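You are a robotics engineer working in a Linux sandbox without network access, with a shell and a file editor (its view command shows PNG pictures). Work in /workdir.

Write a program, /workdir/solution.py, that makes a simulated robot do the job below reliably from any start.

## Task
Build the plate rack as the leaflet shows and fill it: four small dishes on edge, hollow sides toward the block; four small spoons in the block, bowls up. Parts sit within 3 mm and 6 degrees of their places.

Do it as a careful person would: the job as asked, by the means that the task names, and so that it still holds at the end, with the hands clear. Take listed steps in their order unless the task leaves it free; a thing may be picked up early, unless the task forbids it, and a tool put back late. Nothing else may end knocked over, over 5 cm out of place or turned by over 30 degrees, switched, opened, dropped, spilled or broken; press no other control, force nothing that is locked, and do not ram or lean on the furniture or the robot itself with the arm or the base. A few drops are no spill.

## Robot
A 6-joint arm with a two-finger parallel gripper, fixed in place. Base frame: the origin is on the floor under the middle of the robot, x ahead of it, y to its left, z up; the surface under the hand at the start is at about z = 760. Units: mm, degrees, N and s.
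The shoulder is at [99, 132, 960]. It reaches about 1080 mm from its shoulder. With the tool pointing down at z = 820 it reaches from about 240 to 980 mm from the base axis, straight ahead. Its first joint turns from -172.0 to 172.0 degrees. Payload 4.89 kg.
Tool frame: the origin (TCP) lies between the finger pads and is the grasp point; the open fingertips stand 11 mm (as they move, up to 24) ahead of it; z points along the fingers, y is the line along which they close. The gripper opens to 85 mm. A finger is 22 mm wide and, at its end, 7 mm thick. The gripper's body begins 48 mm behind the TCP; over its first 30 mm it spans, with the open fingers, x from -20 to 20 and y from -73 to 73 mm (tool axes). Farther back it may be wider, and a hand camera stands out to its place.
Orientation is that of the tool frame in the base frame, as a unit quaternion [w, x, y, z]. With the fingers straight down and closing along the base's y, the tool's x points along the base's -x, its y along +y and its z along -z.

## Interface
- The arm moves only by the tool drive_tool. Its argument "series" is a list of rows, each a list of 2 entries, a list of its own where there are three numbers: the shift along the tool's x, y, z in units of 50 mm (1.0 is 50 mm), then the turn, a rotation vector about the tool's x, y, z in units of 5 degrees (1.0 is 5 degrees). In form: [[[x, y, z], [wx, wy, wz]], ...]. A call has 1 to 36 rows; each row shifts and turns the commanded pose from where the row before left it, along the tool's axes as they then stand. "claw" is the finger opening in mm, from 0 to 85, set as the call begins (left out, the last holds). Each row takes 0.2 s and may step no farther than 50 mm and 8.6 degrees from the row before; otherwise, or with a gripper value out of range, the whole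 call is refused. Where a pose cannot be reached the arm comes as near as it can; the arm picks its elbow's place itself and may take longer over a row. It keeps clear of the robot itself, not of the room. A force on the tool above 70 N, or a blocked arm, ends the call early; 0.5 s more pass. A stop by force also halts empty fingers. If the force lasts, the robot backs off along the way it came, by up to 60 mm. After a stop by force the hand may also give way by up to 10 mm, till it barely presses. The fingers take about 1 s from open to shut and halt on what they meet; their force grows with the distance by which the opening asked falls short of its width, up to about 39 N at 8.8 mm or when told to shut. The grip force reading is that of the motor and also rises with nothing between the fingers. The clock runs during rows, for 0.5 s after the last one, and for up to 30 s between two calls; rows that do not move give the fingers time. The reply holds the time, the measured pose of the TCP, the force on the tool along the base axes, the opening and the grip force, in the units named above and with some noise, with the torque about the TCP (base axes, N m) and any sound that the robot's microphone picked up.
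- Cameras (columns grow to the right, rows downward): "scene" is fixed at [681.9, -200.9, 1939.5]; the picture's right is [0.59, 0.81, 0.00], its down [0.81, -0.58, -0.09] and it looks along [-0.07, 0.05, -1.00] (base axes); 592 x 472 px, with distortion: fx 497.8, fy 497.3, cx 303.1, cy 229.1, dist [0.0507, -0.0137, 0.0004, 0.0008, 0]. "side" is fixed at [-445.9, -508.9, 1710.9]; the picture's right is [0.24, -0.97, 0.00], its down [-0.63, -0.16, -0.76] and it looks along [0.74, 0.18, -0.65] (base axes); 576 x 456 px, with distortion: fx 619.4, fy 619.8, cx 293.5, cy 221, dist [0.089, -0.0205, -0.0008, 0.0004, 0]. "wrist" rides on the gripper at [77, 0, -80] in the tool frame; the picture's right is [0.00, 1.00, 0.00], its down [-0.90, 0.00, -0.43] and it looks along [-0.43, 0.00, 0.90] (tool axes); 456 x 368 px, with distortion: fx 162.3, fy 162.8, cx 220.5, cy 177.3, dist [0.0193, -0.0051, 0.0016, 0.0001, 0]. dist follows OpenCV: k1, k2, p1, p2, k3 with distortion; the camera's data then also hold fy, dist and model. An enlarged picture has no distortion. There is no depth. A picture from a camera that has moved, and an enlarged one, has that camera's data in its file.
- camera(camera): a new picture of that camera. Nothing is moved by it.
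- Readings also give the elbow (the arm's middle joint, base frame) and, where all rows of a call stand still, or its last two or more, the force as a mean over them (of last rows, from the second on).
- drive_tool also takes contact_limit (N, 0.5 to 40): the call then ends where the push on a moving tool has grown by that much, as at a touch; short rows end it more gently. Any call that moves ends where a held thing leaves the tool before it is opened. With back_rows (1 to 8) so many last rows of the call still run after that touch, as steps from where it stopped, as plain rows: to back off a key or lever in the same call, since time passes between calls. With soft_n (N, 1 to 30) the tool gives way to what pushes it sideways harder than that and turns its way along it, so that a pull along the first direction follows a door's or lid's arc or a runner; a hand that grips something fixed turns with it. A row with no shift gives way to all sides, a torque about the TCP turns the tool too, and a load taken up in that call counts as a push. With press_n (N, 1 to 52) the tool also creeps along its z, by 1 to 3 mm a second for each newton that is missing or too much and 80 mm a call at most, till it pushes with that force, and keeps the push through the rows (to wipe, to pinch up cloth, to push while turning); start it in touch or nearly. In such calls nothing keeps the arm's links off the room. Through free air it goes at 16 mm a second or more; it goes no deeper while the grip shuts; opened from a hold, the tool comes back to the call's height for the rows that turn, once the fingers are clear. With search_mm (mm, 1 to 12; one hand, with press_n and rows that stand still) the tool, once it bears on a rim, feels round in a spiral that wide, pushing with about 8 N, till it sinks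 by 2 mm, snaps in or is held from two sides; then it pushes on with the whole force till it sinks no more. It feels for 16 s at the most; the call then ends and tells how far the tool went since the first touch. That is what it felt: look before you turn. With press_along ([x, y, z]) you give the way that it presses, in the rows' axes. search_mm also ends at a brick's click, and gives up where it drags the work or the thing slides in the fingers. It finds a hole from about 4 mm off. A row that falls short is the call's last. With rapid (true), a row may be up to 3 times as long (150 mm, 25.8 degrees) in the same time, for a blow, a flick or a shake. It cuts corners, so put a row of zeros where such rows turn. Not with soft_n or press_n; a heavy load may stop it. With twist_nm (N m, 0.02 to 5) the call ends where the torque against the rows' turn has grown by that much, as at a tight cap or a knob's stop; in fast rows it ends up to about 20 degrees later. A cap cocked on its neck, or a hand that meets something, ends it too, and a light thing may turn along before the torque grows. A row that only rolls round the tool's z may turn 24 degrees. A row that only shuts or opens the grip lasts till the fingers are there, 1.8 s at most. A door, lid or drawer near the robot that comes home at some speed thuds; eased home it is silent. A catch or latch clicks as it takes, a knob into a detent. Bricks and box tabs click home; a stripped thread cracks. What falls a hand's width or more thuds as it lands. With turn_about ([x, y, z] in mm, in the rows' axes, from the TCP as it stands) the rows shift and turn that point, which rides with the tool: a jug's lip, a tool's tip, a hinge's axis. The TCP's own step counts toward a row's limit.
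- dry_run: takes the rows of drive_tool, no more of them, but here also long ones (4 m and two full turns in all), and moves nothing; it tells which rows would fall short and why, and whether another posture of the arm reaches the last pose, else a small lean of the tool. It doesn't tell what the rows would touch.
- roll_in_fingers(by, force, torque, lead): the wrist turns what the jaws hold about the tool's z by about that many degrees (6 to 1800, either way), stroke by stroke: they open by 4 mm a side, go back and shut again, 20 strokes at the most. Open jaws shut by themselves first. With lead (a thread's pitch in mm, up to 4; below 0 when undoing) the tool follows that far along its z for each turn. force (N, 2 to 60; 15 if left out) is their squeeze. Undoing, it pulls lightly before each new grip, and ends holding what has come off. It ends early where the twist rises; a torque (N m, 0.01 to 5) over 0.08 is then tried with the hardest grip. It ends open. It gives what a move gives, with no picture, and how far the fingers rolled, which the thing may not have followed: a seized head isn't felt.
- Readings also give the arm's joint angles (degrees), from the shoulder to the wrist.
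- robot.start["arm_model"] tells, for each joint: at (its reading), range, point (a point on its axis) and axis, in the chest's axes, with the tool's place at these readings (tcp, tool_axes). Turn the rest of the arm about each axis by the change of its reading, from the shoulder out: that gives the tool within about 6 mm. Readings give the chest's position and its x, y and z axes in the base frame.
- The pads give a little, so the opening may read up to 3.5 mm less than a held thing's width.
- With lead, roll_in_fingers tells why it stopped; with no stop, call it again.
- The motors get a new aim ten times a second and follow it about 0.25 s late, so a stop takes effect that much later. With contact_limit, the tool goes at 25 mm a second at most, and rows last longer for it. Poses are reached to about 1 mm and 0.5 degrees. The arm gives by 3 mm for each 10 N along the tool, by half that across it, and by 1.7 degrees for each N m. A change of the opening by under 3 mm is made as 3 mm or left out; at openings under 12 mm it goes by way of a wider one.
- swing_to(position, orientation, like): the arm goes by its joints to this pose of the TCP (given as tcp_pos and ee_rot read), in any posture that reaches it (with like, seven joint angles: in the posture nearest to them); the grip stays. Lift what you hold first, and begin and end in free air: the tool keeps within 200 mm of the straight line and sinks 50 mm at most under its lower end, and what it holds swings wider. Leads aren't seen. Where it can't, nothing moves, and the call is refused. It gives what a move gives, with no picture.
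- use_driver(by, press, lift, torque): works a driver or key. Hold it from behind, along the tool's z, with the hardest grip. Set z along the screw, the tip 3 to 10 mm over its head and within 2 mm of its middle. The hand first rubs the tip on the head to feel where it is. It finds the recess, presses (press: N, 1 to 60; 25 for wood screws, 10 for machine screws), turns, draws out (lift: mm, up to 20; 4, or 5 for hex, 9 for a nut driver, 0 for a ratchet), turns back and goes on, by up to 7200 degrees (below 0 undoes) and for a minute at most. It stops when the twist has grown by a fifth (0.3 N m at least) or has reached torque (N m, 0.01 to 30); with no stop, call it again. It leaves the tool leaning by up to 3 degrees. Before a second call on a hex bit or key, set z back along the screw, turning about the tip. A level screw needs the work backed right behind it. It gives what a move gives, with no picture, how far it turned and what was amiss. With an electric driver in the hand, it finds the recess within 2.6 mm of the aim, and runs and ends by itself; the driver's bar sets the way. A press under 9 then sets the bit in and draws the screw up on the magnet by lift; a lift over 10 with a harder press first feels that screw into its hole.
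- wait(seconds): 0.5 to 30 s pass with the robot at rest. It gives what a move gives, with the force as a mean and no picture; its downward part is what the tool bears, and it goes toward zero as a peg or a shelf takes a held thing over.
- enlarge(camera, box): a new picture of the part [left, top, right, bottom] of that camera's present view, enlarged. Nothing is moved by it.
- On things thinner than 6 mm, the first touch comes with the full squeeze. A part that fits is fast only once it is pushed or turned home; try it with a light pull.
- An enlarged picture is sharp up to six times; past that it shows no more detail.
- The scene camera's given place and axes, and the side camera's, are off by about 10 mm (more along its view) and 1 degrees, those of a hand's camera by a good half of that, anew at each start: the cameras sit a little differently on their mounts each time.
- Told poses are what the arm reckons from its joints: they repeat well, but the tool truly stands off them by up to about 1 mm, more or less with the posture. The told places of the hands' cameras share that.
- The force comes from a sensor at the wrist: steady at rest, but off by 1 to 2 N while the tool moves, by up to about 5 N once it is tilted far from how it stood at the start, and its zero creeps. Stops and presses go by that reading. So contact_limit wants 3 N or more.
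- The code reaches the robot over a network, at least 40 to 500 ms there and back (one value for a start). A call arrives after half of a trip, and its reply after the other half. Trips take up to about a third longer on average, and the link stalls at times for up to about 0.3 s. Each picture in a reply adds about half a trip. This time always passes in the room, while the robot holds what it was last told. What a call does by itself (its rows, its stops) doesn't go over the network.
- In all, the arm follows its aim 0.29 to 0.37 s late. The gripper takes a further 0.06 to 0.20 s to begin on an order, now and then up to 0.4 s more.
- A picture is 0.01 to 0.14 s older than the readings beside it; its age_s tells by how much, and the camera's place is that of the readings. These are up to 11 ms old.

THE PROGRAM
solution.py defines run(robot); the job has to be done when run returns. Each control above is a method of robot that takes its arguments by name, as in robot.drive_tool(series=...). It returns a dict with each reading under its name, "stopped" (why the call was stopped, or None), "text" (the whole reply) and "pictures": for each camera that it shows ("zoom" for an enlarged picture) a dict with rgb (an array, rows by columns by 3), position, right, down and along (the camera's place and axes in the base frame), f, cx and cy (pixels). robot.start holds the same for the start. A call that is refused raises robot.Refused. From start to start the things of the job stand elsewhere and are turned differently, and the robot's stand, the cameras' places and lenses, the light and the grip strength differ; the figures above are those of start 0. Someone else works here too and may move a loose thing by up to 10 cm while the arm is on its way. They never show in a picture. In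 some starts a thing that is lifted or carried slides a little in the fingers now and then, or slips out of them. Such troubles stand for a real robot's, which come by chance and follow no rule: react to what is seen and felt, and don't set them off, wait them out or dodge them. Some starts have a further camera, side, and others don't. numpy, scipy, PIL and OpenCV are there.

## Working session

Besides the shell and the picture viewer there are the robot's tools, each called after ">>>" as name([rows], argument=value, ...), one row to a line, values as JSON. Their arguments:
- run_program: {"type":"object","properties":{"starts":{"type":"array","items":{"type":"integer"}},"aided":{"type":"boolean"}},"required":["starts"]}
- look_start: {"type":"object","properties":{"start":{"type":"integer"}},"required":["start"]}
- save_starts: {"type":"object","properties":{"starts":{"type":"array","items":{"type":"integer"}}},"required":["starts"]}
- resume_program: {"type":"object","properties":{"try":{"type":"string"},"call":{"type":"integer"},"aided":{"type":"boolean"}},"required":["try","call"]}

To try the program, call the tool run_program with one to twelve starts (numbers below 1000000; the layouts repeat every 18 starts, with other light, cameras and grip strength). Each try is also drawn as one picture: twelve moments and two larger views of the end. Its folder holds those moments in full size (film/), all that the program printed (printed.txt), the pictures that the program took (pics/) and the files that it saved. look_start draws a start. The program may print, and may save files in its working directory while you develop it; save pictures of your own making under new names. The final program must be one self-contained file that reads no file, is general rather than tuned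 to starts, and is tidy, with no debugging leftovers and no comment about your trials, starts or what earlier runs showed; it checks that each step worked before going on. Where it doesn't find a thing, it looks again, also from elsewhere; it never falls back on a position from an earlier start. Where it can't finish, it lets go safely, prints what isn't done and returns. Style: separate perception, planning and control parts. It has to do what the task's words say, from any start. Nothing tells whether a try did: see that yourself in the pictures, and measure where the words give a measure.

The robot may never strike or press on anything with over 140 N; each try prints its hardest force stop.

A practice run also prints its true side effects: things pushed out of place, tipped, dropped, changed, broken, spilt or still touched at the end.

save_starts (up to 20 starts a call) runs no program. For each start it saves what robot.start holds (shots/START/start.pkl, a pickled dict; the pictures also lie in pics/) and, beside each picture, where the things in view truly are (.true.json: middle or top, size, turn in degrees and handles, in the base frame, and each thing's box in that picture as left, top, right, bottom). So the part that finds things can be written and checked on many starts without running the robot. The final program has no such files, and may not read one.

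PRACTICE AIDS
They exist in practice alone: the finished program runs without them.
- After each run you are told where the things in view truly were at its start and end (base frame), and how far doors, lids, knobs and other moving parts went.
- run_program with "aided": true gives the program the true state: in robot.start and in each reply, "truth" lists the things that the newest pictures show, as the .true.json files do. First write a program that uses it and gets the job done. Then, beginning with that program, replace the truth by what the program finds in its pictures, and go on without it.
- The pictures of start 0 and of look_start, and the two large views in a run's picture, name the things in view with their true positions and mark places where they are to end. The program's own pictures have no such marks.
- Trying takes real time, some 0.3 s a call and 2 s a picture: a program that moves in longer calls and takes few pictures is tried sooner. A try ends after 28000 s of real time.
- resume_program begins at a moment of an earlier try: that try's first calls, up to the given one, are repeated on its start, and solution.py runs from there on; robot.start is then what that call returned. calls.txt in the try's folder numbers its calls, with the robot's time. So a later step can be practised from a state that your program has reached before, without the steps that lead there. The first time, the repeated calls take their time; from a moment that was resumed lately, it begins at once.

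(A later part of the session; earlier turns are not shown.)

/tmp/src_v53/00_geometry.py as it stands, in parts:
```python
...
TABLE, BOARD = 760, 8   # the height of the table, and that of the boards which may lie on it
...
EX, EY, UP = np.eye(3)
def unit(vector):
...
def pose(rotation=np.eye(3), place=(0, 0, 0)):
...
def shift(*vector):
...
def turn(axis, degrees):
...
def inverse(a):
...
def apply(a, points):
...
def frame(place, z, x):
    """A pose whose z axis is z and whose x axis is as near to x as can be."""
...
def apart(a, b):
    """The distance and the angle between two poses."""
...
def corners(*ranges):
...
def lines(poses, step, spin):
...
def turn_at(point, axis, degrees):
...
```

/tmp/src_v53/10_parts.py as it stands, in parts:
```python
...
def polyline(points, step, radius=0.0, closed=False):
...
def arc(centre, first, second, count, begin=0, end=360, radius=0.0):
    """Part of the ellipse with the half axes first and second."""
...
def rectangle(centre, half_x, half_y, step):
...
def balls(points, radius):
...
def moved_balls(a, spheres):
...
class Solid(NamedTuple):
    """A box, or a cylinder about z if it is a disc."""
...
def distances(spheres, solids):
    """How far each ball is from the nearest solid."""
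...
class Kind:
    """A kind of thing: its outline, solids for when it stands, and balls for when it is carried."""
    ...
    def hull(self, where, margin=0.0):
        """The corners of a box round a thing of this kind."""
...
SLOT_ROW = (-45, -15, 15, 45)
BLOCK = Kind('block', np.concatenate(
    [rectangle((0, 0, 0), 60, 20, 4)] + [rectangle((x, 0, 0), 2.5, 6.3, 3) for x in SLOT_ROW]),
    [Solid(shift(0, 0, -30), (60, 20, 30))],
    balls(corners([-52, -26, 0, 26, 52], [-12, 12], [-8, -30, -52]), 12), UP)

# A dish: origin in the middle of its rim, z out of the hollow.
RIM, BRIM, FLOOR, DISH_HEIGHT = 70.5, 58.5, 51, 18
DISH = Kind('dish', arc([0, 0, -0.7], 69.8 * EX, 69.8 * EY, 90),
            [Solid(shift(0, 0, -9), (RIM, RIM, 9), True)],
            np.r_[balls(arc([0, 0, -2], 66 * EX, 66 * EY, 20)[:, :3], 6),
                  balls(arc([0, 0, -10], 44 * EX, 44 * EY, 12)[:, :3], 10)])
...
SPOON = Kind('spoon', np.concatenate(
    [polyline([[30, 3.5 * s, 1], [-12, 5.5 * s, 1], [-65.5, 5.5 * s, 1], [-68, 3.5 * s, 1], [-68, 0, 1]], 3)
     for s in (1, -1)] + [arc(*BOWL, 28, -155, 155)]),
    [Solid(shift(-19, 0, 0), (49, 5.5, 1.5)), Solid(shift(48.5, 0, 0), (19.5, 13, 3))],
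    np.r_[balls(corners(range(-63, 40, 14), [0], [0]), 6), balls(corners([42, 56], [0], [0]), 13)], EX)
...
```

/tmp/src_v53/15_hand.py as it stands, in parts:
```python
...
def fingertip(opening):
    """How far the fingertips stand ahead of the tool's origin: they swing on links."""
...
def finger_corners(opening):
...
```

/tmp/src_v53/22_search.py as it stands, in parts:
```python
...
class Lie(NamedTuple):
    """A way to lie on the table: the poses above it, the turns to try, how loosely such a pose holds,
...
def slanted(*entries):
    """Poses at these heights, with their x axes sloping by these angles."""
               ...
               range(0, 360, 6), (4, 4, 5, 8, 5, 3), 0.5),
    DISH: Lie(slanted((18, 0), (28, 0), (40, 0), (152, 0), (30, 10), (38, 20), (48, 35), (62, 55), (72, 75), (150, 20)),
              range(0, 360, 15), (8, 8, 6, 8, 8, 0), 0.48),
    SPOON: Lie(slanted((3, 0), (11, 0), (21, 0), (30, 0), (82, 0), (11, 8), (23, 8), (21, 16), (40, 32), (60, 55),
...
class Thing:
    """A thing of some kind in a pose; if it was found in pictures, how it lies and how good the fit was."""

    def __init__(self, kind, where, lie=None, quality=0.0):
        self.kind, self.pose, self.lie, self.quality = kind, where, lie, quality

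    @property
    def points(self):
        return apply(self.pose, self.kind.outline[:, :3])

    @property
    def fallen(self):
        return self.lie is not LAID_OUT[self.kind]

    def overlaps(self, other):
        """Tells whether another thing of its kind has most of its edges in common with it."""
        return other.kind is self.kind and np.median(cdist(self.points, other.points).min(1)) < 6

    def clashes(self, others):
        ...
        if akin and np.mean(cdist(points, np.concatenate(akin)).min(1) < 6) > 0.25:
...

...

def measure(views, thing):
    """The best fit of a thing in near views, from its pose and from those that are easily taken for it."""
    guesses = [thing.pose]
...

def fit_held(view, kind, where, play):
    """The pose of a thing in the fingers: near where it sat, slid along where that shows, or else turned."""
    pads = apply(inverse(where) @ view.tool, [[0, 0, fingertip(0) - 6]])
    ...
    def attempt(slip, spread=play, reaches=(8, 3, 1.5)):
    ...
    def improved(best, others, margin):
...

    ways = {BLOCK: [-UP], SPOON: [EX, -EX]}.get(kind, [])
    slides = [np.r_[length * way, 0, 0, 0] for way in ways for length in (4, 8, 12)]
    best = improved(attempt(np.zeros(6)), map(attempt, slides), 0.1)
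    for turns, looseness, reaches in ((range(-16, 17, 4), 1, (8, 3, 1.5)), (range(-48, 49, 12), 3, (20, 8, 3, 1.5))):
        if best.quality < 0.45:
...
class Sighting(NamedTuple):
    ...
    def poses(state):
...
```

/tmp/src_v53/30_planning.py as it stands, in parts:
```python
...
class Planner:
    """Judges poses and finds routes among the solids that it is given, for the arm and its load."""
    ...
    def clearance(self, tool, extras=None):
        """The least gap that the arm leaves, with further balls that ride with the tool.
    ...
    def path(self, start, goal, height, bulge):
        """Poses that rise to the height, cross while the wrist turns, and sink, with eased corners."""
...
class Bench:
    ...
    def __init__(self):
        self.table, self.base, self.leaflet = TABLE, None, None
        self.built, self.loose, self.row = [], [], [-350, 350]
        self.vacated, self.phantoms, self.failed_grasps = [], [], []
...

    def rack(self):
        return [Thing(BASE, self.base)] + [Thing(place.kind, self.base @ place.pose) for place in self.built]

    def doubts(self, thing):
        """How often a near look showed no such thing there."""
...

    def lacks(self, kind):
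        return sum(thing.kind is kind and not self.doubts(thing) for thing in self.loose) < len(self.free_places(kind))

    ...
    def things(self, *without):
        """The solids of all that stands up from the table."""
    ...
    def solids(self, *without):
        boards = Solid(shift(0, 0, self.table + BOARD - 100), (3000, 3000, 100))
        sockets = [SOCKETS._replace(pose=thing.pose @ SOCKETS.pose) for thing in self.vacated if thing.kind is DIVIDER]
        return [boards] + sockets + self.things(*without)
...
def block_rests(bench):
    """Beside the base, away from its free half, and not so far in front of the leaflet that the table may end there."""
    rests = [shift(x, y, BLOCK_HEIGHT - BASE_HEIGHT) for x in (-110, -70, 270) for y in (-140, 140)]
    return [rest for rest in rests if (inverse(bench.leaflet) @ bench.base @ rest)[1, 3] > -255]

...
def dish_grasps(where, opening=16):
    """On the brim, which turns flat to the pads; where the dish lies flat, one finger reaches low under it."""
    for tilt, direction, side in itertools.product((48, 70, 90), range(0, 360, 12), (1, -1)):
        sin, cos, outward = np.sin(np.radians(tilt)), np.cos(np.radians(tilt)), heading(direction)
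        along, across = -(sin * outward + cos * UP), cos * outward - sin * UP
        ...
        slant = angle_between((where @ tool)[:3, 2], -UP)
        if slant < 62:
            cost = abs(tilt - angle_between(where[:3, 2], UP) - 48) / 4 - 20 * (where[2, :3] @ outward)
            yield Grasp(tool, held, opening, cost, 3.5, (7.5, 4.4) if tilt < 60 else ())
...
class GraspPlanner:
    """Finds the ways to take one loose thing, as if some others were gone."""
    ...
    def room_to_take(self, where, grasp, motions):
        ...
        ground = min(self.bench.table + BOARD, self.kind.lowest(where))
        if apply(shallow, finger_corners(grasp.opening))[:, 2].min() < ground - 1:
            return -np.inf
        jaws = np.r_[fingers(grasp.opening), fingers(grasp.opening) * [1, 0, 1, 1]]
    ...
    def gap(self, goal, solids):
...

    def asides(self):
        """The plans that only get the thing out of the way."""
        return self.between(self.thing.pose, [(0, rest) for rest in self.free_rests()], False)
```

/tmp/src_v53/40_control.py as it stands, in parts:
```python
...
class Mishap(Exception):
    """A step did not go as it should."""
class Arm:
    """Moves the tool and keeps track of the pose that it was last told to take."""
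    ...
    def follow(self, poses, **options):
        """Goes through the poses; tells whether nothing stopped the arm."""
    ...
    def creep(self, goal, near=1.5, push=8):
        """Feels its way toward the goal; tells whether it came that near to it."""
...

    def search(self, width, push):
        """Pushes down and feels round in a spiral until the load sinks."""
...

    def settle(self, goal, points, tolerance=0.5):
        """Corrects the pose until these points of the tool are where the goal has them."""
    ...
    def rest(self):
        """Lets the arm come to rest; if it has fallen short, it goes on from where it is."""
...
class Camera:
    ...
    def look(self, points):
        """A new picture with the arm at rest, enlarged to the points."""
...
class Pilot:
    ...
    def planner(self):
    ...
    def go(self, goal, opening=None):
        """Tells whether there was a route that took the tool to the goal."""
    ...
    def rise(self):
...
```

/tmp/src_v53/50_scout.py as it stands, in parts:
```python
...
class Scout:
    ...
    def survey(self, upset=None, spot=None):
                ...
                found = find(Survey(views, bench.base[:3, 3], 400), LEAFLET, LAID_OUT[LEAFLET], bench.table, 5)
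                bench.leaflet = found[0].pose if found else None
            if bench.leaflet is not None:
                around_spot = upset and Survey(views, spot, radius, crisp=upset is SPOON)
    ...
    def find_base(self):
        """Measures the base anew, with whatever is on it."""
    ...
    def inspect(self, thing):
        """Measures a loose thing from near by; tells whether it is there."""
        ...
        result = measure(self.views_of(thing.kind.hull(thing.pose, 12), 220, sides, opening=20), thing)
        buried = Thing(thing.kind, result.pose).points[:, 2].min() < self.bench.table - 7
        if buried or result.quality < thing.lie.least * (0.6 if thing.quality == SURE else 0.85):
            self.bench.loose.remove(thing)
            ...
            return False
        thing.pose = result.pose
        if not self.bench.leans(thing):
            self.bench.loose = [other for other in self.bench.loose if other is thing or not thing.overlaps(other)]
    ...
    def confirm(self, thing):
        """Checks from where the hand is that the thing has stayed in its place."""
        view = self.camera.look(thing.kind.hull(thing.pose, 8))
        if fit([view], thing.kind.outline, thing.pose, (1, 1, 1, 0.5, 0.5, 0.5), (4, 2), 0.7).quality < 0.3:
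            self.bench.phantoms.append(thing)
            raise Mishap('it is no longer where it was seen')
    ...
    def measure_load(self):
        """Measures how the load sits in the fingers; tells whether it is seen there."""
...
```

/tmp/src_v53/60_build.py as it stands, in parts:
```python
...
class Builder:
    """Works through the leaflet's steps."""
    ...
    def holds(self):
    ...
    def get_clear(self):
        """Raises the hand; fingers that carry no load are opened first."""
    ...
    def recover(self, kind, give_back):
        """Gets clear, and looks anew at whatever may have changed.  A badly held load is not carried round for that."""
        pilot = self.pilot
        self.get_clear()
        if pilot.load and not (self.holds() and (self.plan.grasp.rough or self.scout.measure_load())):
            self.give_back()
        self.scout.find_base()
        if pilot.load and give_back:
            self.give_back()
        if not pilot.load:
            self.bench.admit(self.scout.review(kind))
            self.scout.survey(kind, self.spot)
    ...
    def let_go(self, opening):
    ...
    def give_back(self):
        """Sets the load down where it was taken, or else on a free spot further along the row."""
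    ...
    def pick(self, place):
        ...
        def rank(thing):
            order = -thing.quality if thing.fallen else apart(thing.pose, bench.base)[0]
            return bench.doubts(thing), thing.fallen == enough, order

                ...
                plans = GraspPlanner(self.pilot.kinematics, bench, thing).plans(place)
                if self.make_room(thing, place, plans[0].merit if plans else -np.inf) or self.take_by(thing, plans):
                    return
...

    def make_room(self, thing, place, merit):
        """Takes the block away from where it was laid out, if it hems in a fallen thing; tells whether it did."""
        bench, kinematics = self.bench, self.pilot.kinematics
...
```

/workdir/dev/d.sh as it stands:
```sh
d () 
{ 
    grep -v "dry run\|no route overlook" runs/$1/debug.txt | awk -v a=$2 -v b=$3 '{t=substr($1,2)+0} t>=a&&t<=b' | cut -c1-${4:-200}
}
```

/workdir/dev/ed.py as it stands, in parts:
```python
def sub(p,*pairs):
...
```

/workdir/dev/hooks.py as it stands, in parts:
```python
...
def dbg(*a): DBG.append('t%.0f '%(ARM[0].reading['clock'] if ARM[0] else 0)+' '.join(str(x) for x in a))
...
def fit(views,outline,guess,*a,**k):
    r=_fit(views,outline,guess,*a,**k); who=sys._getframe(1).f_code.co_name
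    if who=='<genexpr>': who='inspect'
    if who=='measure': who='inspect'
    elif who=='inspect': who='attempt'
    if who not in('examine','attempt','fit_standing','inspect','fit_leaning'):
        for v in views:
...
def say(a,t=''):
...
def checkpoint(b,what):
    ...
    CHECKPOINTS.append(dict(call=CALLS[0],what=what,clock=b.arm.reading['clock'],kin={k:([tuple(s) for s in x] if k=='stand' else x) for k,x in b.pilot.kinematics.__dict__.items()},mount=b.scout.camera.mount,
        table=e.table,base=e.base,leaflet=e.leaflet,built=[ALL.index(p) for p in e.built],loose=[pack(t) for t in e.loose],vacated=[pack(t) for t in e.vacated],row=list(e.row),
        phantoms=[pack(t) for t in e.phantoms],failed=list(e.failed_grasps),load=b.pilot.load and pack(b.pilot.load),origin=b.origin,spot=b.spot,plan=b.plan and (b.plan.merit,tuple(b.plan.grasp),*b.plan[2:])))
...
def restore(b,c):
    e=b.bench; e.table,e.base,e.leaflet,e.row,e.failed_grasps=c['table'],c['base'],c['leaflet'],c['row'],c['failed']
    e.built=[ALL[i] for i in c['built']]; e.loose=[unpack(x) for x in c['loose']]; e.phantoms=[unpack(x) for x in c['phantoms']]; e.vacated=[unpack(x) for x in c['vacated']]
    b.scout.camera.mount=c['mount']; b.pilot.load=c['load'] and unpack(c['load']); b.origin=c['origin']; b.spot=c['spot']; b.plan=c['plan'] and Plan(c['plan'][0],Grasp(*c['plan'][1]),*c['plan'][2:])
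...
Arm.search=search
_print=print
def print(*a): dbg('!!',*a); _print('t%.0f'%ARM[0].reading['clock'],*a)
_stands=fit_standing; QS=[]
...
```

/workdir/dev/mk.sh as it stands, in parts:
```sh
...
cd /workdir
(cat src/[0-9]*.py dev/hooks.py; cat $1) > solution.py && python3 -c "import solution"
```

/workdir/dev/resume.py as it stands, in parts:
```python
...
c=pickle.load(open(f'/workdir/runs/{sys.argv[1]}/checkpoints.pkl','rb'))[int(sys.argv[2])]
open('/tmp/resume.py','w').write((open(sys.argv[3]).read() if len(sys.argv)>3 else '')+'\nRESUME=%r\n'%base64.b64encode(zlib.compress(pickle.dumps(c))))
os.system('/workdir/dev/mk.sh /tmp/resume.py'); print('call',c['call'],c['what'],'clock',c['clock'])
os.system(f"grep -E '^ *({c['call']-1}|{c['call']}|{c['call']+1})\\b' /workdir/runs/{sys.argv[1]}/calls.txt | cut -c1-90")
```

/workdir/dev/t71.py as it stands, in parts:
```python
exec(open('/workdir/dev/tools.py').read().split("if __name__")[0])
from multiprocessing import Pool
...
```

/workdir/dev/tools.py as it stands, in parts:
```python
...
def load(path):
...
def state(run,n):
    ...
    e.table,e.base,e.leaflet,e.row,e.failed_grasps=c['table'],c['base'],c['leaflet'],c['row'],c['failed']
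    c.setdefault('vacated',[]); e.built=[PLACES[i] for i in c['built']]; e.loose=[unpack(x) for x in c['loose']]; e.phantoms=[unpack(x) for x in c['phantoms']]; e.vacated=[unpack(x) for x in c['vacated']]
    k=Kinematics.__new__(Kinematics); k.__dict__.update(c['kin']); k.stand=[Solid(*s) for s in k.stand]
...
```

```bash
cd /workdir && cat > /tmp/e.py <<'E'
import sys; sys.path.insert(0,'/workdir/dev')
from ed import sub
sub('src/10_parts.py',
("""BLOCK = Kind('block', np.concatenate(
    [rectangle((0, 0, 0), 60, 20, 4)] + [rectangle((x, 0, 0), 2.5, 6.3, 3) for x in SLOT_ROW]),
    [Solid(shift(0, 0, -30), (60, 20, 30))],
    balls(corners([-52, -26, 0, 26, 52], [-12, 12], [-8, -30, -52]), 12), UP)
""","""BLOCK_TOP = rectangle((0, 0, 0), 60, 20, 4)
BLOCK = Kind('block', np.concatenate([BLOCK_TOP] + [rectangle((x, 0, 0), 2.5, 6.3, 3) for x in SLOT_ROW]),
             [Solid(shift(0, 0, -30), (60, 20, 30))],
             balls(corners([-52, -26, 0, 26, 52], [-12, 12], [-8, -30, -52]), 12), UP)
"""))
sub('src/22_search.py',
("""    DISH: Lie(slanted((18, 0), (28, 0), (40, 0), (152, 0), (30, 10), (38, 20), (48, 35), (62, 55), (72, 75), (150, 20)),
""","""    DISH: Lie(slanted((4, 0), (18, 0), (28, 0), (40, 0), (152, 0), (12, 10), (30, 10), (38, 20), (48, 35), (62, 55),
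                      (72, 75), (150, 20)),
"""),
("""    def overlaps(self, other):
""","""    @property
    def overturned(self):
        return self.kind is DISH and self.pose[2, 2] < -0.7

    def overlaps(self, other):
"""),
("""def measure(views, thing):
""",'''def find_front(views, leaflet):
    """The table's front edge: the longest one before the leaflet.  If none shows, it counts as far off."""
    rows = polyline([-300 * EX, 300 * EX], 10)
    fits = [fit(views, rows, leaflet @ shift(0, -ahead, 0), (0, 8, 0, 0, 0, 0.5)) for ahead in range(150, 600, 15)]
    best = max(fits, key=lambda result: result.quality * result.shown)
    return best.pose if best.quality > 0.35 else leaflet @ shift(0, -2000, 0)


def dish_pose(rim, table):
    """A rim looks the same from either side; a dish whose floor would be sunk in the table is overturned."""
    floor = apply(rim, arc(-DISH_HEIGHT * UP, FLOOR * EX, FLOOR * EY, 12)[:, :3])
    return rim @ turn_at(-0.7 * UP, EX, 180) if floor[:, 2].min() < table - 5 else rim


def measure(views, thing):
'''),
("""    ways = {BLOCK: [-UP], SPOON: [EX, -EX]}.get(kind, [])
    slides = [np.r_[length * way, 0, 0, 0] for way in ways for length in (4, 8, 12)]
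    best = improved(attempt(np.zeros(6)), map(attempt, slides), 0.1)
""","""    best = improved(attempt(np.zeros(6)), (attempt(np.r_[slide, 0, 0, 0]) for slide in SLIDES.get(kind, [])), 0.1)
"""),
("""def fit_held(view, kind, where, play):
""","""SLIDES = {BLOCK: [-4 * UP, -8 * UP, -12 * UP, 30 * EX, -30 * EX], SPOON: np.outer((4, 8, 12, -4, -8, -12), EX)}


def fit_held(view, kind, where, play):
"""))
sub('src/30_planning.py',
("""        self.table, self.base, self.leaflet = TABLE, None, None
""","""        self.table, self.front, self.base, self.leaflet = TABLE, shift(0, -2000, TABLE), None, None
"""),
("""    def rack(self):
""",'''    def inset(self, points):
        """How far the points lie behind the table's front edge."""
        return apply(inverse(self.front), points)[..., 1]

    def rack(self):
'''),
("""    def lacks(self, kind):
""",'''    def troubles(self, thing):
        """How often it was sought or grasped in vain; three grasps count as one look."""
        return self.doubts(thing) + sum(apart(tool, thing.pose)[0] < 85 for tool in self.failed_grasps) // 3

    def lacks(self, kind):
'''),
("""        boards = Solid(shift(0, 0, self.table + BOARD - 100), (3000, 3000, 100))
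""","""        boards = Solid(self.front @ shift(0, 3000, BOARD - 100), (3000, 3000, 100))
"""),
('''    """Beside the base, away from its free half, and not so far in front of the leaflet that the table may end there."""
''','''    """Beside the base, away from its free half, and well on the table."""
'''),
("""(inverse(bench.leaflet) @ bench.base @ rest)[1, 3] > -255]""","""bench.inset((bench.base @ rest)[:3, 3]) > 30]"""),
("""    for tilt, direction, side in itertools.product((48, 70, 90), range(0, 360, 12), (1, -1)):
""","""    tilts, lowest = ((110,), 85) if Thing(DISH, where).overturned else ((48, 70, 90), 62)
    for tilt, direction, side in itertools.product(tilts, range(0, 360, 12), (1, -1)):
"""),
("        if slant < 62:\n","        if slant < lowest:\n"),
("""        if apply(shallow, finger_corners(grasp.opening))[:, 2].min() < ground - 1:
""","""        tips = apply(shallow, finger_corners(grasp.opening))
        if np.any((tips[:, 2] < ground - 1) & (self.bench.inset(tips) > -12)):
"""),
("""    def asides(self):
""",'''    def drags(self, opening):
        """Ways to draw an overturned dish by its floor, along the table and out until it juts over the front edge.

        Each is the tool's pose on the dish, and the motions from there.
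        """
        front, where = self.bench.front, self.thing.pose
        own, (x, y, _) = inverse(self.bench.base) @ where, apply(inverse(front), where[:3, 3])
        top, room = frame(apply(where, -DISH_HEIGHT * UP), -UP, front[:3, 1]), min(self.gap(own, self.others), 2) - 1
        for goal in sorted(range(-400, 401, 25), key=lambda goal: abs(goal - x)):
            along = shift((goal - x) * front[:3, 0])
            motions = lines([np.eye(4), along, shift((RIM / 2 - y) * front[:3, 1]) @ along], 6, 1)
            if all(self.gap(inverse(self.bench.base) @ motion @ where, self.others) > room for motion in motions):
                for spin in (0, 180, 90, -90):
                    tool = top @ turn(UP, spin) @ shift(0, 0, -fingertip(opening))
                    if all(self.planner.clearance(motion @ tool) > 4 for motion in motions[::3]):
                        yield tool, motions

    def asides(self):
'''))
sub('src/50_scout.py',
("""                bench.leaflet = found[0].pose if found else None
""","""                if found:
                    bench.leaflet, bench.front = found[0].pose, find_front(views, found[0].pose)
"""),
("self.bench.table - 7\n","self.bench.table - 10\n"),
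("""        thing.pose = result.pose
""","""        thing.pose = dish_pose(result.pose, self.bench.table) if thing.kind is DISH else result.pose
"""),
('''        """Checks from where the hand is that the thing has stayed in its place."""
        view = self.camera.look(thing.kind.hull(thing.pose, 8))
        if fit([view], thing.kind.outline, thing.pose, (1, 1, 1, 0.5, 0.5, 0.5), (4, 2), 0.7).quality < 0.3:
''','''        """Checks from where the hand is that the thing has stayed in its place; one slot looks like the next."""
        view = self.camera.look(thing.kind.hull(thing.pose, 8))
        outlines = [BLOCK.outline, BLOCK_TOP] if thing.kind is BLOCK else [thing.kind.outline]
        if any(fit([view], rows, thing.pose, (1, 1, 1, 0.5, 0.5, 0.5), (4, 2), 0.7).quality < 0.3 for rows in outlines):
'''))
sub('src/60_build.py',
(('        """Gets clear, and looks anew','        if not pilot.load:\n            self.bench.admit'),'''        """Gets clear, and looks anew at whatever may have changed.  A badly held load is not carried round for that."""
        pilot = self.pilot
        self.get_clear()
        if pilot.load and (give_back or not self.holds() or not (self.plan.grasp.rough or self.scout.measure_load())):
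            self.give_back()
        self.scout.find_base()
'''),
("return bench.doubts(thing), thing.fallen == enough, order","return bench.troubles(thing), thing.fallen == enough, order"),
("""                if self.make_room(thing,""","""                if thing.overturned and not plans and self.draw_out(thing):
                    plans = GraspPlanner(self.pilot.kinematics, bench, thing).plans(place)
                if self.make_room(thing,"""),
("""    def make_room(self, thing, place, merit):
""",'''    def draw_out(self, dish, opening=20):
        """Draws an overturned dish to where a finger can get under its brim; tells whether there was a way."""
        arm = self.arm
        for tool, motions in itertools.islice(GraspPlanner(self.pilot.kinematics, self.bench, dish).drags(opening), 8):
            if self.pilot.go(shift(0, 0, 25) @ tool, opening):
                self.bench.failed_grasps.append(tool)
                if arm.creep(shift(0, 0, -8) @ tool, push=4):
                    raise Mishap('it is no longer where it was seen')
                arm.wipe([motion @ arm.aim for motion in motions], 6)
                self.pilot.rise()
                dish.pose = motions[-1] @ dish.pose
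                self.spot = dish.pose[:3, 3]
                if not self.scout.inspect(dish):
                    raise Mishap('it did not follow the fingers')
                return True
        return False

    def make_room(self, thing, place, merit):
'''))
sub('src/40_control.py',
(("    def search(self, width, push):","    def settle("),'''    def wipe(self, poses, push, **options):
        """Goes through the poses while it pushes down."""
        self.follow(poses, press_n=push, press_along=(-self.aim[2, :3]).tolist(), **options)
        self.aim = self.tool
        self.rest()

    def search(self, width, push):
        """Pushes down and feels round in a spiral until the load sinks."""
        self.wipe([self.aim] * 2, push, search_mm=width)

'''))
sub('dev/hooks.py',
("table=e.table,base=e.base,","table=e.table,front=e.front,base=e.base,"),
("    e.built=[ALL[i] for i in c['built']];","    e.front=c.get('front',e.leaflet@shift(0,-284.5,0))\n    e.built=[ALL[i] for i in c['built']];"),
("if who not in('examine',","if who not in('find_front','<listcomp>','examine',"),
("    if who=='<genexpr>': who='inspect'\n","    if who=='<genexpr>': who='confirm' if sys._getframe(2).f_code.co_name=='confirm' else 'inspect'\n"),
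("_print=print\n","_wipe=Arm.wipe\ndef wipe(self,poses,*a,**k):\n    p=self.tool[:3,3]; _wipe(self,poses,*a,**k)\n    if not k: dbg('  wipe',self.tool[:3,3]-p,'asked',poses[-1][:3,3]-p); say(self)\nArm.wipe=wipe\n_print=print\n"))
sub('dev/tools.py',("    c.setdefault('vacated',[]);","    e.front=c.get('front',e.leaflet@shift(0,-284.5,0))\n    c.setdefault('vacated',[]);"))
E
python3 /tmp/e.py && tail -30 dev/hooks.py; awk 'length>120{print FILENAME": "FNR}' src/*.py; python3 dev/resume.py 059_start141 12
```

```text
    dbg('  review',kind.name,list(range(n,len(LOG))),was,*['%.2f'%q.quality for q in QS])
    for v in LOG[n:]: v.fits[:]=[(kind.outline,q.pose,q.quality) for q in QS]
    return r
Scout.review=review
_measure=measure
def measure(views,thing):
    r=_measure(views,thing); E=inverse(thing.pose)@r.pose
    for v in views: v.fits[:]=[(thing.kind.outline,r.pose,r.quality)]
    dbg('  fit inspect',thing.kind.name+'*'*thing.fallen,[v.index for v in views],'q%.2f n%d'%(r.quality,r.shown),E[:3,3].round(),rotation_vector(E).round(),r.pose[:3,3].round(),'tilt %.0f'%angle_between(r.pose[:3,2],UP)); return r
_survey=Scout.survey
def survey(self,upset=None,spot=None):
    TRUTH.clear(); _survey(self,upset,spot)
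    if upset and TRUTH:
        known=[p.points.mean(0) for p in self.bench.rack() if p.kind is upset]
        dbg('  truth',' '.join('(%d,%d,%d) tilt %d'%(*t['centre'],t['tilt']) for t in TRUTH.values() if t['name'] in('wire divider','spoon block','small steel dish','small steel spoon') and t['name'].endswith(upset.name) and all(np.hypot(*(k-t['centre'])[:2])>14 for k in known)))
Scout.survey=survey
_reaches=Pilot.reaches
def reaches(self,goal):
    r=_reaches(self,goal)
    if not r: dbg('  unreachable',goal[:3,3],goal[:3,2])
    return r
Pilot.reaches=reaches
_leaning=fit_leaning; LEANS=[]
def fit_leaning(views,support,table):
    r=_leaning(views,support,table); LEANS.append(r)
    for v in views: v.fits[:]=[(WIRES,r.pose,r.quality)] if r.quality>=max(x.quality for x in LEANS) else v.fits
    dbg('  leaning',[v.index for v in views],'q%.2f'%r.quality,apply(r.pose,[0,0,-62.3]).round(),'tilt %.0f'%angle_between(r.pose[:3,2],UP)); return r
_side=Scout.side_views
def side_views(*a): del LEANS[:]; return _side(*a)
Scout.side_views=side_views
885 1268.9 s drive_tool
886 1269.1 s enlarge
887 1276.6 s dry_run
call 886 pick clock 1268.9
```

>>> resume_program(try="059_start141", call=886)

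```text
start 141: the program ran to its end; ended at 3596 s after 1564 calls; force stops 0; side effects: none; picture: runs/060_start141/film.png
truly, at the start (base frame, mm): plate rack base middle [629.0, -259.0, 776.0], turned -136.0 degrees; wire divider middle [500.0, -420.0, 833.0], turned -135.0 degrees; wire divider middle [477.0, -442.0, 833.0], turned -135.0 degrees; wire divider middle [454.0, -465.0, 833.0], turned -135.0 degrees; wire divider middle [432.0, -488.0, 833.0], turned -135.0 degrees; wire divider middle [409.0, -510.0, 833.0], turned -135.0 degrees; small steel dish middle [907.0, 73.0, 777.0], turned 45.0 degrees; small steel dish middle [789.0, -44.0, 777.0], turned 45.0 degrees; small steel dish middle [1071.0, -60.0, 777.0], turned -24.0 degrees; small steel dish middle [906.0, -161.0, 777.0], turned 45.0 degrees; spoon block middle [373.0, -373.0, 798.0], turned -45.0 degrees; small steel spoon middle [353.0, -499.0, 778.0], turned -135.0 degrees; small steel spoon middle [331.0, -522.0, 778.0], turned -135.0 degrees; small steel spoon middle [308.0, -545.0, 778.0], turned -135.0 degrees; small steel spoon middle [286.0, -567.0, 778.0], turned -135.0 degrees; small blue board middle [385.0, -477.0, 771.0], turned -135.0 degrees
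truly, at the end (base frame, mm): plate rack base middle [629.0, -259.0, 776.0], turned -136.0 degrees; wire divider middle [721.0, -171.0, 831.0], turned -136.0 degrees; wire divider middle [699.0, -191.0, 831.0], turned -136.0 degrees; wire divider middle [678.0, -212.0, 831.0], turned -136.0 degrees; wire divider middle [656.0, -233.0, 831.0], turned -136.0 degrees; wire divider middle [630.0, -258.0, 831.0], turned -136.0 degrees; small steel dish middle [691.0, -200.0, 849.0], turned -45.0 degrees; small steel dish middle [645.0, -240.0, 849.0], turned -52.0 degrees; small steel dish middle [714.0, -180.0, 850.0], turned -52.0 degrees; small steel dish middle [669.0, -220.0, 849.0], turned -45.0 degrees; spoon block middle [564.0, -321.0, 810.0], turned 43.0 degrees; small steel spoon middle [596.0, -356.0, 864.0], turned -137.0 degrees; small steel spoon middle [571.0, -330.0, 864.0], turned 44.0 degrees; small steel spoon middle [533.0, -290.0, 864.0], turned -138.0 degrees; small steel spoon middle [556.0, -312.0, 864.0], turned -137.0 degrees; plate rack leaflet middle [732.0, -449.0, 893.0], turned -135.0 degrees
t1348 Dish: it did not follow the fingers.
t1778 Dish: it is not in the fingers as it should be.
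t2073 Dish: it is not seen to sit well in the fingers.
t2290 Dish: the arm was stopped: stopped in row 6: the held thing left the tool; the commanded pose is now the measured one.
t2501 Dish: the arm was stopped: stopped in row 23: the held thing left the tool; the commanded pose is now the measured one.
t2885 Spoon: the arm was stopped: stopped in row 22: the held thing left the tool; the commanded pose is now the measured one.
t3120 Spoon: it does not come up.
```

```bash
cd /workdir && source dev/d.sh; d 060_start141 1268 2620 210 | grep -v "fit_rack\|review\|creep True"
```

```text
t1269 == pick dish w 85.1 #0
t1288   fit inspect dish* [0, 1, 2, 3] q0.35 n348 [-1.  0.  2.] [0. 2. 0.] [ 399. -422.  836.] tilt 90
t1307   fit inspect dish* [4, 5, 6, 7] q0.69 n360 [1. 1. 0.] [-0.  1.  0.] [741. -34. 769.] tilt 1
t1320   creep False [ 0.22 -0.2   7.22] F [-0.9, -0.9, 1.6]
t1325   wipe [-44.9  44.3  -2.3] asked [-44.72  44.95   0.  ]
t1325  [696.3  10.3 807.3] F [-0.49, -1.06, 1.76] w 19.9 g 0.1  
t1348   fit inspect dish* [8, 9, 10, 11] q0.40 n360 [-2. 19. 11.] [ 9. -4.  0.] [707.  -4. 757.] tilt 169
t1348 !! Dish: it did not follow the fingers.
t1348 == recover dish w 19.9 #1
t1352 grip 29.9 [765.8 -12.8 901.2] F [0.0, -0.54, 1.14] w 30.0 g 0.1  
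t1473   stock 9s dis 0.78(906,73,783) dis 0.78(905,-161,784) spo 0.81(330,-521,779) spo 0.80(307,-544,779) spo 0.80(353,-499,779) spo 0.77(285,-567,778) dis 0.70(1071,-59,782) dis* 0.69(705,-2,766) dis* 0.60(49
t1473 == pick dish w 85.1 #2
t1500   fit inspect dish* [33, 34, 35, 36] q0.31 n348 [13.  1. -2.] [ 0. -2. -0.] [ 499. -144.  814.] tilt 84
t1516   fit inspect dish* [37, 38, 39, 40] q0.76 n360 [ 1.  0. -0.] [ 1.  1. -0.] [706.  -2. 766.] tilt 5
t1529 == take dish w 16.5  merit -13 direct z [0.76 0.55 0.34] at [-69. -50.  -8.]
t1530   fit confirm dish [41] q0.65 n84 [-0.52  0.36 -0.09] [-0.    0.23 -0.  ]
t1538 grip 0 [637.8  47.6 766.2] F [0.23, -0.62, 2.81] w 4.8 g 22.7  
t1542   load [42] q0.58 [-0.05 -0.13  0.01] [-0.1  -0.06  1.51]
t1542 == deliver dish w 2.0 
t1556   load [44] q0.40 [ 0.02  0.05 -0.01] [-0.09 -0.08 -0.56]
t1583 == release dish w 2.0 
t1586 grip 12.5 [ 638.1 -250.6  935. ] F [-0.6, -0.31, 1.72] w 12.9 g 0.0  
t1613 == pick dish w 12.9 #3
t1626   fit inspect dish [47, 48] q0.83 n180 [ 0. -0.  1.] [ 0.  2. -0.] [ 906. -161.  786.] tilt 0
t1638 == take dish w 16.0  merit 9 direct z [ 0.23 -0.71 -0.67] at [-24.  73.  10.]
t1639   fit confirm dish [49] q0.88 n76 [-0.27  0.83 -0.4 ] [-0.29 -0.13  0.  ]
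t1646 grip 7.5 [882.5 -88.4 797. ] F [-0.25, 0.51, 4.45] w 9.5 g 16.7  
t1650 grip 4.4 [882.6 -88.5 811.7] F [-0.53, 0.11, 3.16] w 7.6 g 21.2  
t1654 grip 0 [882.4 -88.9 826.4] F [-0.5, 0.11, 2.45] w 5.9 g 17.7  
t1658   load [50] q0.68 [-0.02 -0.02  0.25] [0.26 0.4  0.35]
t1658 == deliver dish w 2.0 
t1668   load [52] q0.50 [0.07 0.13 0.25] [ 0.36  0.45 -1.73]
t1695 == release dish w 2.0 
t1697 grip 12.5 [ 659.9 -228.9  938.5] F [-1.24, -0.93, 1.68] w 12.9 g 0.1  
t1725 == pick dish w 12.9 #4
t1747   fit inspect dish [55, 56] q0.84 n180 [-0. -0.  2.] [ 1.  2. -0.] [906.  73. 786.] tilt 1
t1756 == take dish w 16.0  merit 17 direct z [ 0.08 -0.74 -0.67] at [-8. 76. 10.]
t1756   fit confirm dish [57] q0.96 n76 [-0.01  1.39 -0.31] [-0.89 -0.16  0.  ]
t1768 grip 7.5 [898.1 148.9 797.7] F [-0.48, 0.9, 4.61] w 8.7 g 18.4  
t1769   stop {'contact_limit': 12} [898.  147.8 810.3] F [-0.3, 0.3, 2.1] w 8.1 g 0.1 stopped in row 3: the held thing left the tool; th 
t1772 grip 4.4 [898.  147.8 810.1] F [-0.23, 0.29, 1.74] w 5.3 g 0.0  
t1774 grip 0 [898.  147.8 810.1] F [-0.22, 0.31, 1.75] w 0.0 g 18.7  
t1778 !! Dish: it is not in the fingers as it should be.
t1778 == recover dish w 0.0 #5
t1781 grip 10 [898.4 148.4 905.5] F [-0.11, -0.01, 1.49] w 10.1 g 0.0  
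t1902   stock 8s spo 0.81(330,-521,779) spo 0.80(307,-544,779) spo 0.79(352,-499,779) dis 0.70(1070,-59,783) spo 0.77(285,-567,778) dis* 0.79(906,64,784)
t1902 == pick dish w 84.8 #6
t1930   fit inspect dish* [79, 80, 81, 82] q0.83 n360 [-0. -0.  1.] [-0. -2. -0.] [907.  64. 786.] tilt 1
t1940 == take dish w 15.7  merit 16 direct z [-0.37  0.64 -0.67] at [ 38. -66.  10.]
t1940   fit confirm dish [83] q0.96 n75 [ 0.7  -1.02 -0.46] [0.45 0.6  0.  ]
t1949 grip 7.5 [886.5 138.4 797.3] F [-0.33, -0.31, 4.79] w 9.2 g 18.5  
t1953 grip 4.4 [886.6 138.1 811.7] F [-0.36, -0.83, 2.86] w 7.3 g 22.2  
t1956 grip 0 [886.9 138.3 826.9] F [-0.56, 0.26, 2.46] w 5.9 g 20.0  
t1961   load [84] q0.69 [-0.02 -0.03  0.33] [0.35 0.44 0.42]
t1961 == deliver dish w 2.0 
t1972   load [86] q0.61 [-0.03 -0.05 -0.03] [0.07 0.1  0.7 ]
t1998 == release dish w 2.0 
t2000 grip 12.5 [ 681.8 -208.7  935. ] F [-1.21, -1.2, 1.38] w 12.9 g 0.0  
t2029 == pick dish w 12.9 #7
t2042   fit inspect dish [89, 90] q0.73 n180 [-1. -0.  2.] [ 0.  1. -0.] [1070.  -60.  785.] tilt 1
t2049 == take dish w 16.0  merit 15 direct z [ 0.5  -0.55 -0.67] at [-51.  57.  10.]
t2050   fit confirm dish [91] q0.91 n76 [-0.22  0.58 -0.26] [-0.89 -0.28 -0.  ]
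t2061 grip 7.5 [1018.7   -3.1  797.9] F [-1.33, -0.28, 3.74] w 7.3 g 9.2  
t2068 grip 0 [1018.8   -3.2  797.9] F [-1.17, -0.47, 3.65] w 7.3 g 8.5  
t2073   load [92] q0.00 [-0.17  0.35 -0.28] [-0.19 -0.38 -4.37]
t2073 !! Dish: it is not seen to sit well in the fingers.
t2073 == recover dish w 2.5 #8
t2076   stop {} [1019.3   -3.5  931.3] F [-1.5, -0.9, 0.8] w 0.0 g 20.0 stopped in row 5: the held thing left the tool; th 
t2092 grip 12.5 [1019.7   -1.7  798. ] F [-0.96, -0.92, 1.21] w 12.9 g 0.1  
t2209   stock 8s spo 0.80(330,-521,779) spo 0.79(307,-544,779) spo 0.79(352,-498,779) spo 0.77(285,-567,778) dis* 0.68(1038,-24,780) dis* 0.60(960,-170,824)
t2209 == pick dish w 84.8 #9
t2237   fit inspect dish* [114, 115, 116, 117] q0.32 n354 [-0.  3. -5.] [ 0. -4. -0.] [ 960. -165.  822.] tilt 57
t2253   fit inspect dish* [118, 119, 120, 121] q0.82 n360 [1. 0. 5.] [-1. -3.  0.] [1038.  -23.  785.] tilt 0
t2264 == take dish w 16.0  merit 15 direct z [-0.68 -0.3  -0.67] at [70. 31. 10.]
t2266   fit confirm dish [122] q0.96 n75 [ 0.54  0.25 -0.27] [-0.44  0.25  0.  ]
t2273 grip 7.5 [990.3  36.1 796.7] F [-1.46, -0.39, 3.95] w 10.4 g 16.6  
t2278 grip 4.4 [990.2  35.8 810.6] F [-1.11, -0.12, 2.68] w 8.4 g 20.7  
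t2282 grip 0 [990.2  35.6 825.5] F [-0.97, -0.14, 2.64] w 6.4 g 22.0  
t2286   load [123] q0.70 [ 0.04 -0.08  0.2 ] [0.22 0.43 1.12]
t2286 == deliver dish w 2.0 
t2290   stop {} [990.8  36.  996.8] F [-0.9, -0.4, 0.7] w 0.0 g 3.1 stopped in row 6: the held thing left the tool; th 
t2290 !! Dish: the arm was stopped: stopped in row 6: the held thing left the tool; the commanded pose is now the measured one.
t2290 == recover dish w 0.0 #10
t2293 grip 10 [990.8  35.9 996.7] F [-1.06, -0.4, 0.94] w 10.1 g 0.1  
t2414   stock 7s spo 0.82(330,-521,779) spo 0.81(307,-544,779) spo 0.80(352,-499,779) spo 0.79(285,-567,778) dis* 0.70(994,30,785) dis* 0.59(975,-156,824)
t2414 == pick dish w 84.8 #11
t2441   fit inspect dish* [145, 146, 147, 148] q0.30 n352 [-2. -9. -5.] [ 0. -4. -0.] [ 965. -159.  823.] tilt 57
t2457   fit inspect dish* [149, 150, 151, 152] q0.81 n360 [-0. -0. -0.] [ 1. -0.  0.] [995.  30. 785.] tilt 0
t2470 == take dish w 16.0  merit 14 direct z [-0.6  -0.44 -0.67] at [62. 45. 10.]
t2470   fit confirm dish [153] q0.96 n75 [0.47 0.15 0.05] [-0.21  0.09 -0.  ]
t2483 grip 7.5 [935.5  78.6 796.5] F [-1.88, 0.43, 4.7] w 10.9 g 16.5  
t2487 grip 4.4 [935.9  78.5 810.3] F [-1.32, -0.84, 1.88] w 8.7 g 17.8  
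t2490 grip 0 [935.6  78.  825.3] F [-1.79, -0.25, 2.05] w 6.7 g 18.4  
t2495   load [154] q0.74 [-0.04  0.07  0.18] [ 0.2   0.34 -0.98]
t2495 == deliver dish w 2.0 
t2501   stop {} [ 809.3  -66.5 1068.2] F [-2.0, 0.0, 0.8] w 0.0 g 0.0 stopped in row 23: the held thing left the tool; t 
t2501 !! Dish: the arm was stopped: stopped in row 23: the held thing left the tool; the commanded pose is now the measured one.
t2501 == recover dish w 0.0 #12
t2617   stock 8s spo 0.81(330,-521,778) spo 0.80(307,-544,778) spo 0.80(352,-499,778) spo 0.77(285,-567,778) dis* 0.81(836,10,784) dis* 0.57(957,89,824)
t2617 == pick dish w 85.1 #13
```

```bash
cd /workdir && cat > /tmp/e.py <<'E'
import sys; sys.path.insert(0,'/workdir/dev')
from ed import sub
sub('src/60_build.py',("arm.wipe([motion @ arm.aim for motion in motions], 6)","arm.wipe([arm.aim] * 5 + [motion @ arm.aim for motion in motions], 7)"))
E
python3 /tmp/e.py; cat > dev/e61.py <<'E'
ONLY=('divider','block','dish'); DONE=[]
_deliver=Builder.deliver
def deliver(self,place):
    if place.kind is not DISH or place in DONE: return _deliver(self,place)
    DONE.append(place); bench,load=self.bench,self.pilot.load
    brim=unit(apply(inverse(load.pose),[0,0,0])*[1,1,0])
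    for k in range(3000):
        x,y=RNG.uniform(-450,330),RNG.uniform(-225,20)
        flat=bench.leaflet@shift(x,y,11)@turn(UP,RNG.uniform(0,360))@turn(EX,180)
        out=flat[:3,:3]@brim
        where=turn_at(apply(flat,-RIM*brim),np.cross(out,UP),33)@flat
        if distances(moved_balls(where,DISH.balls),bench.things()).min()<4: continue
        if distances(moved_balls(shift(0,0,26)@flat,DISH.balls),bench.things()).min()<0: continue
        tool=where@inverse(load.pose)
        if Planner(self.pilot.kinematics,bench.solids()).clearance(tool)>8 and self.pilot.go(shift(0,0,30)@tool): break
    else: return _deliver(self,place)
    self.arm.creep(tool,push=4); self.spot=flat[:3,3]; self.let_go(20)
    raise Mishap('overturned (made) at %.0f %.0f'%(x,y))
Builder.deliver=deliver
E
dev/mk.sh dev/e61.py
```

```text
(no output)
```

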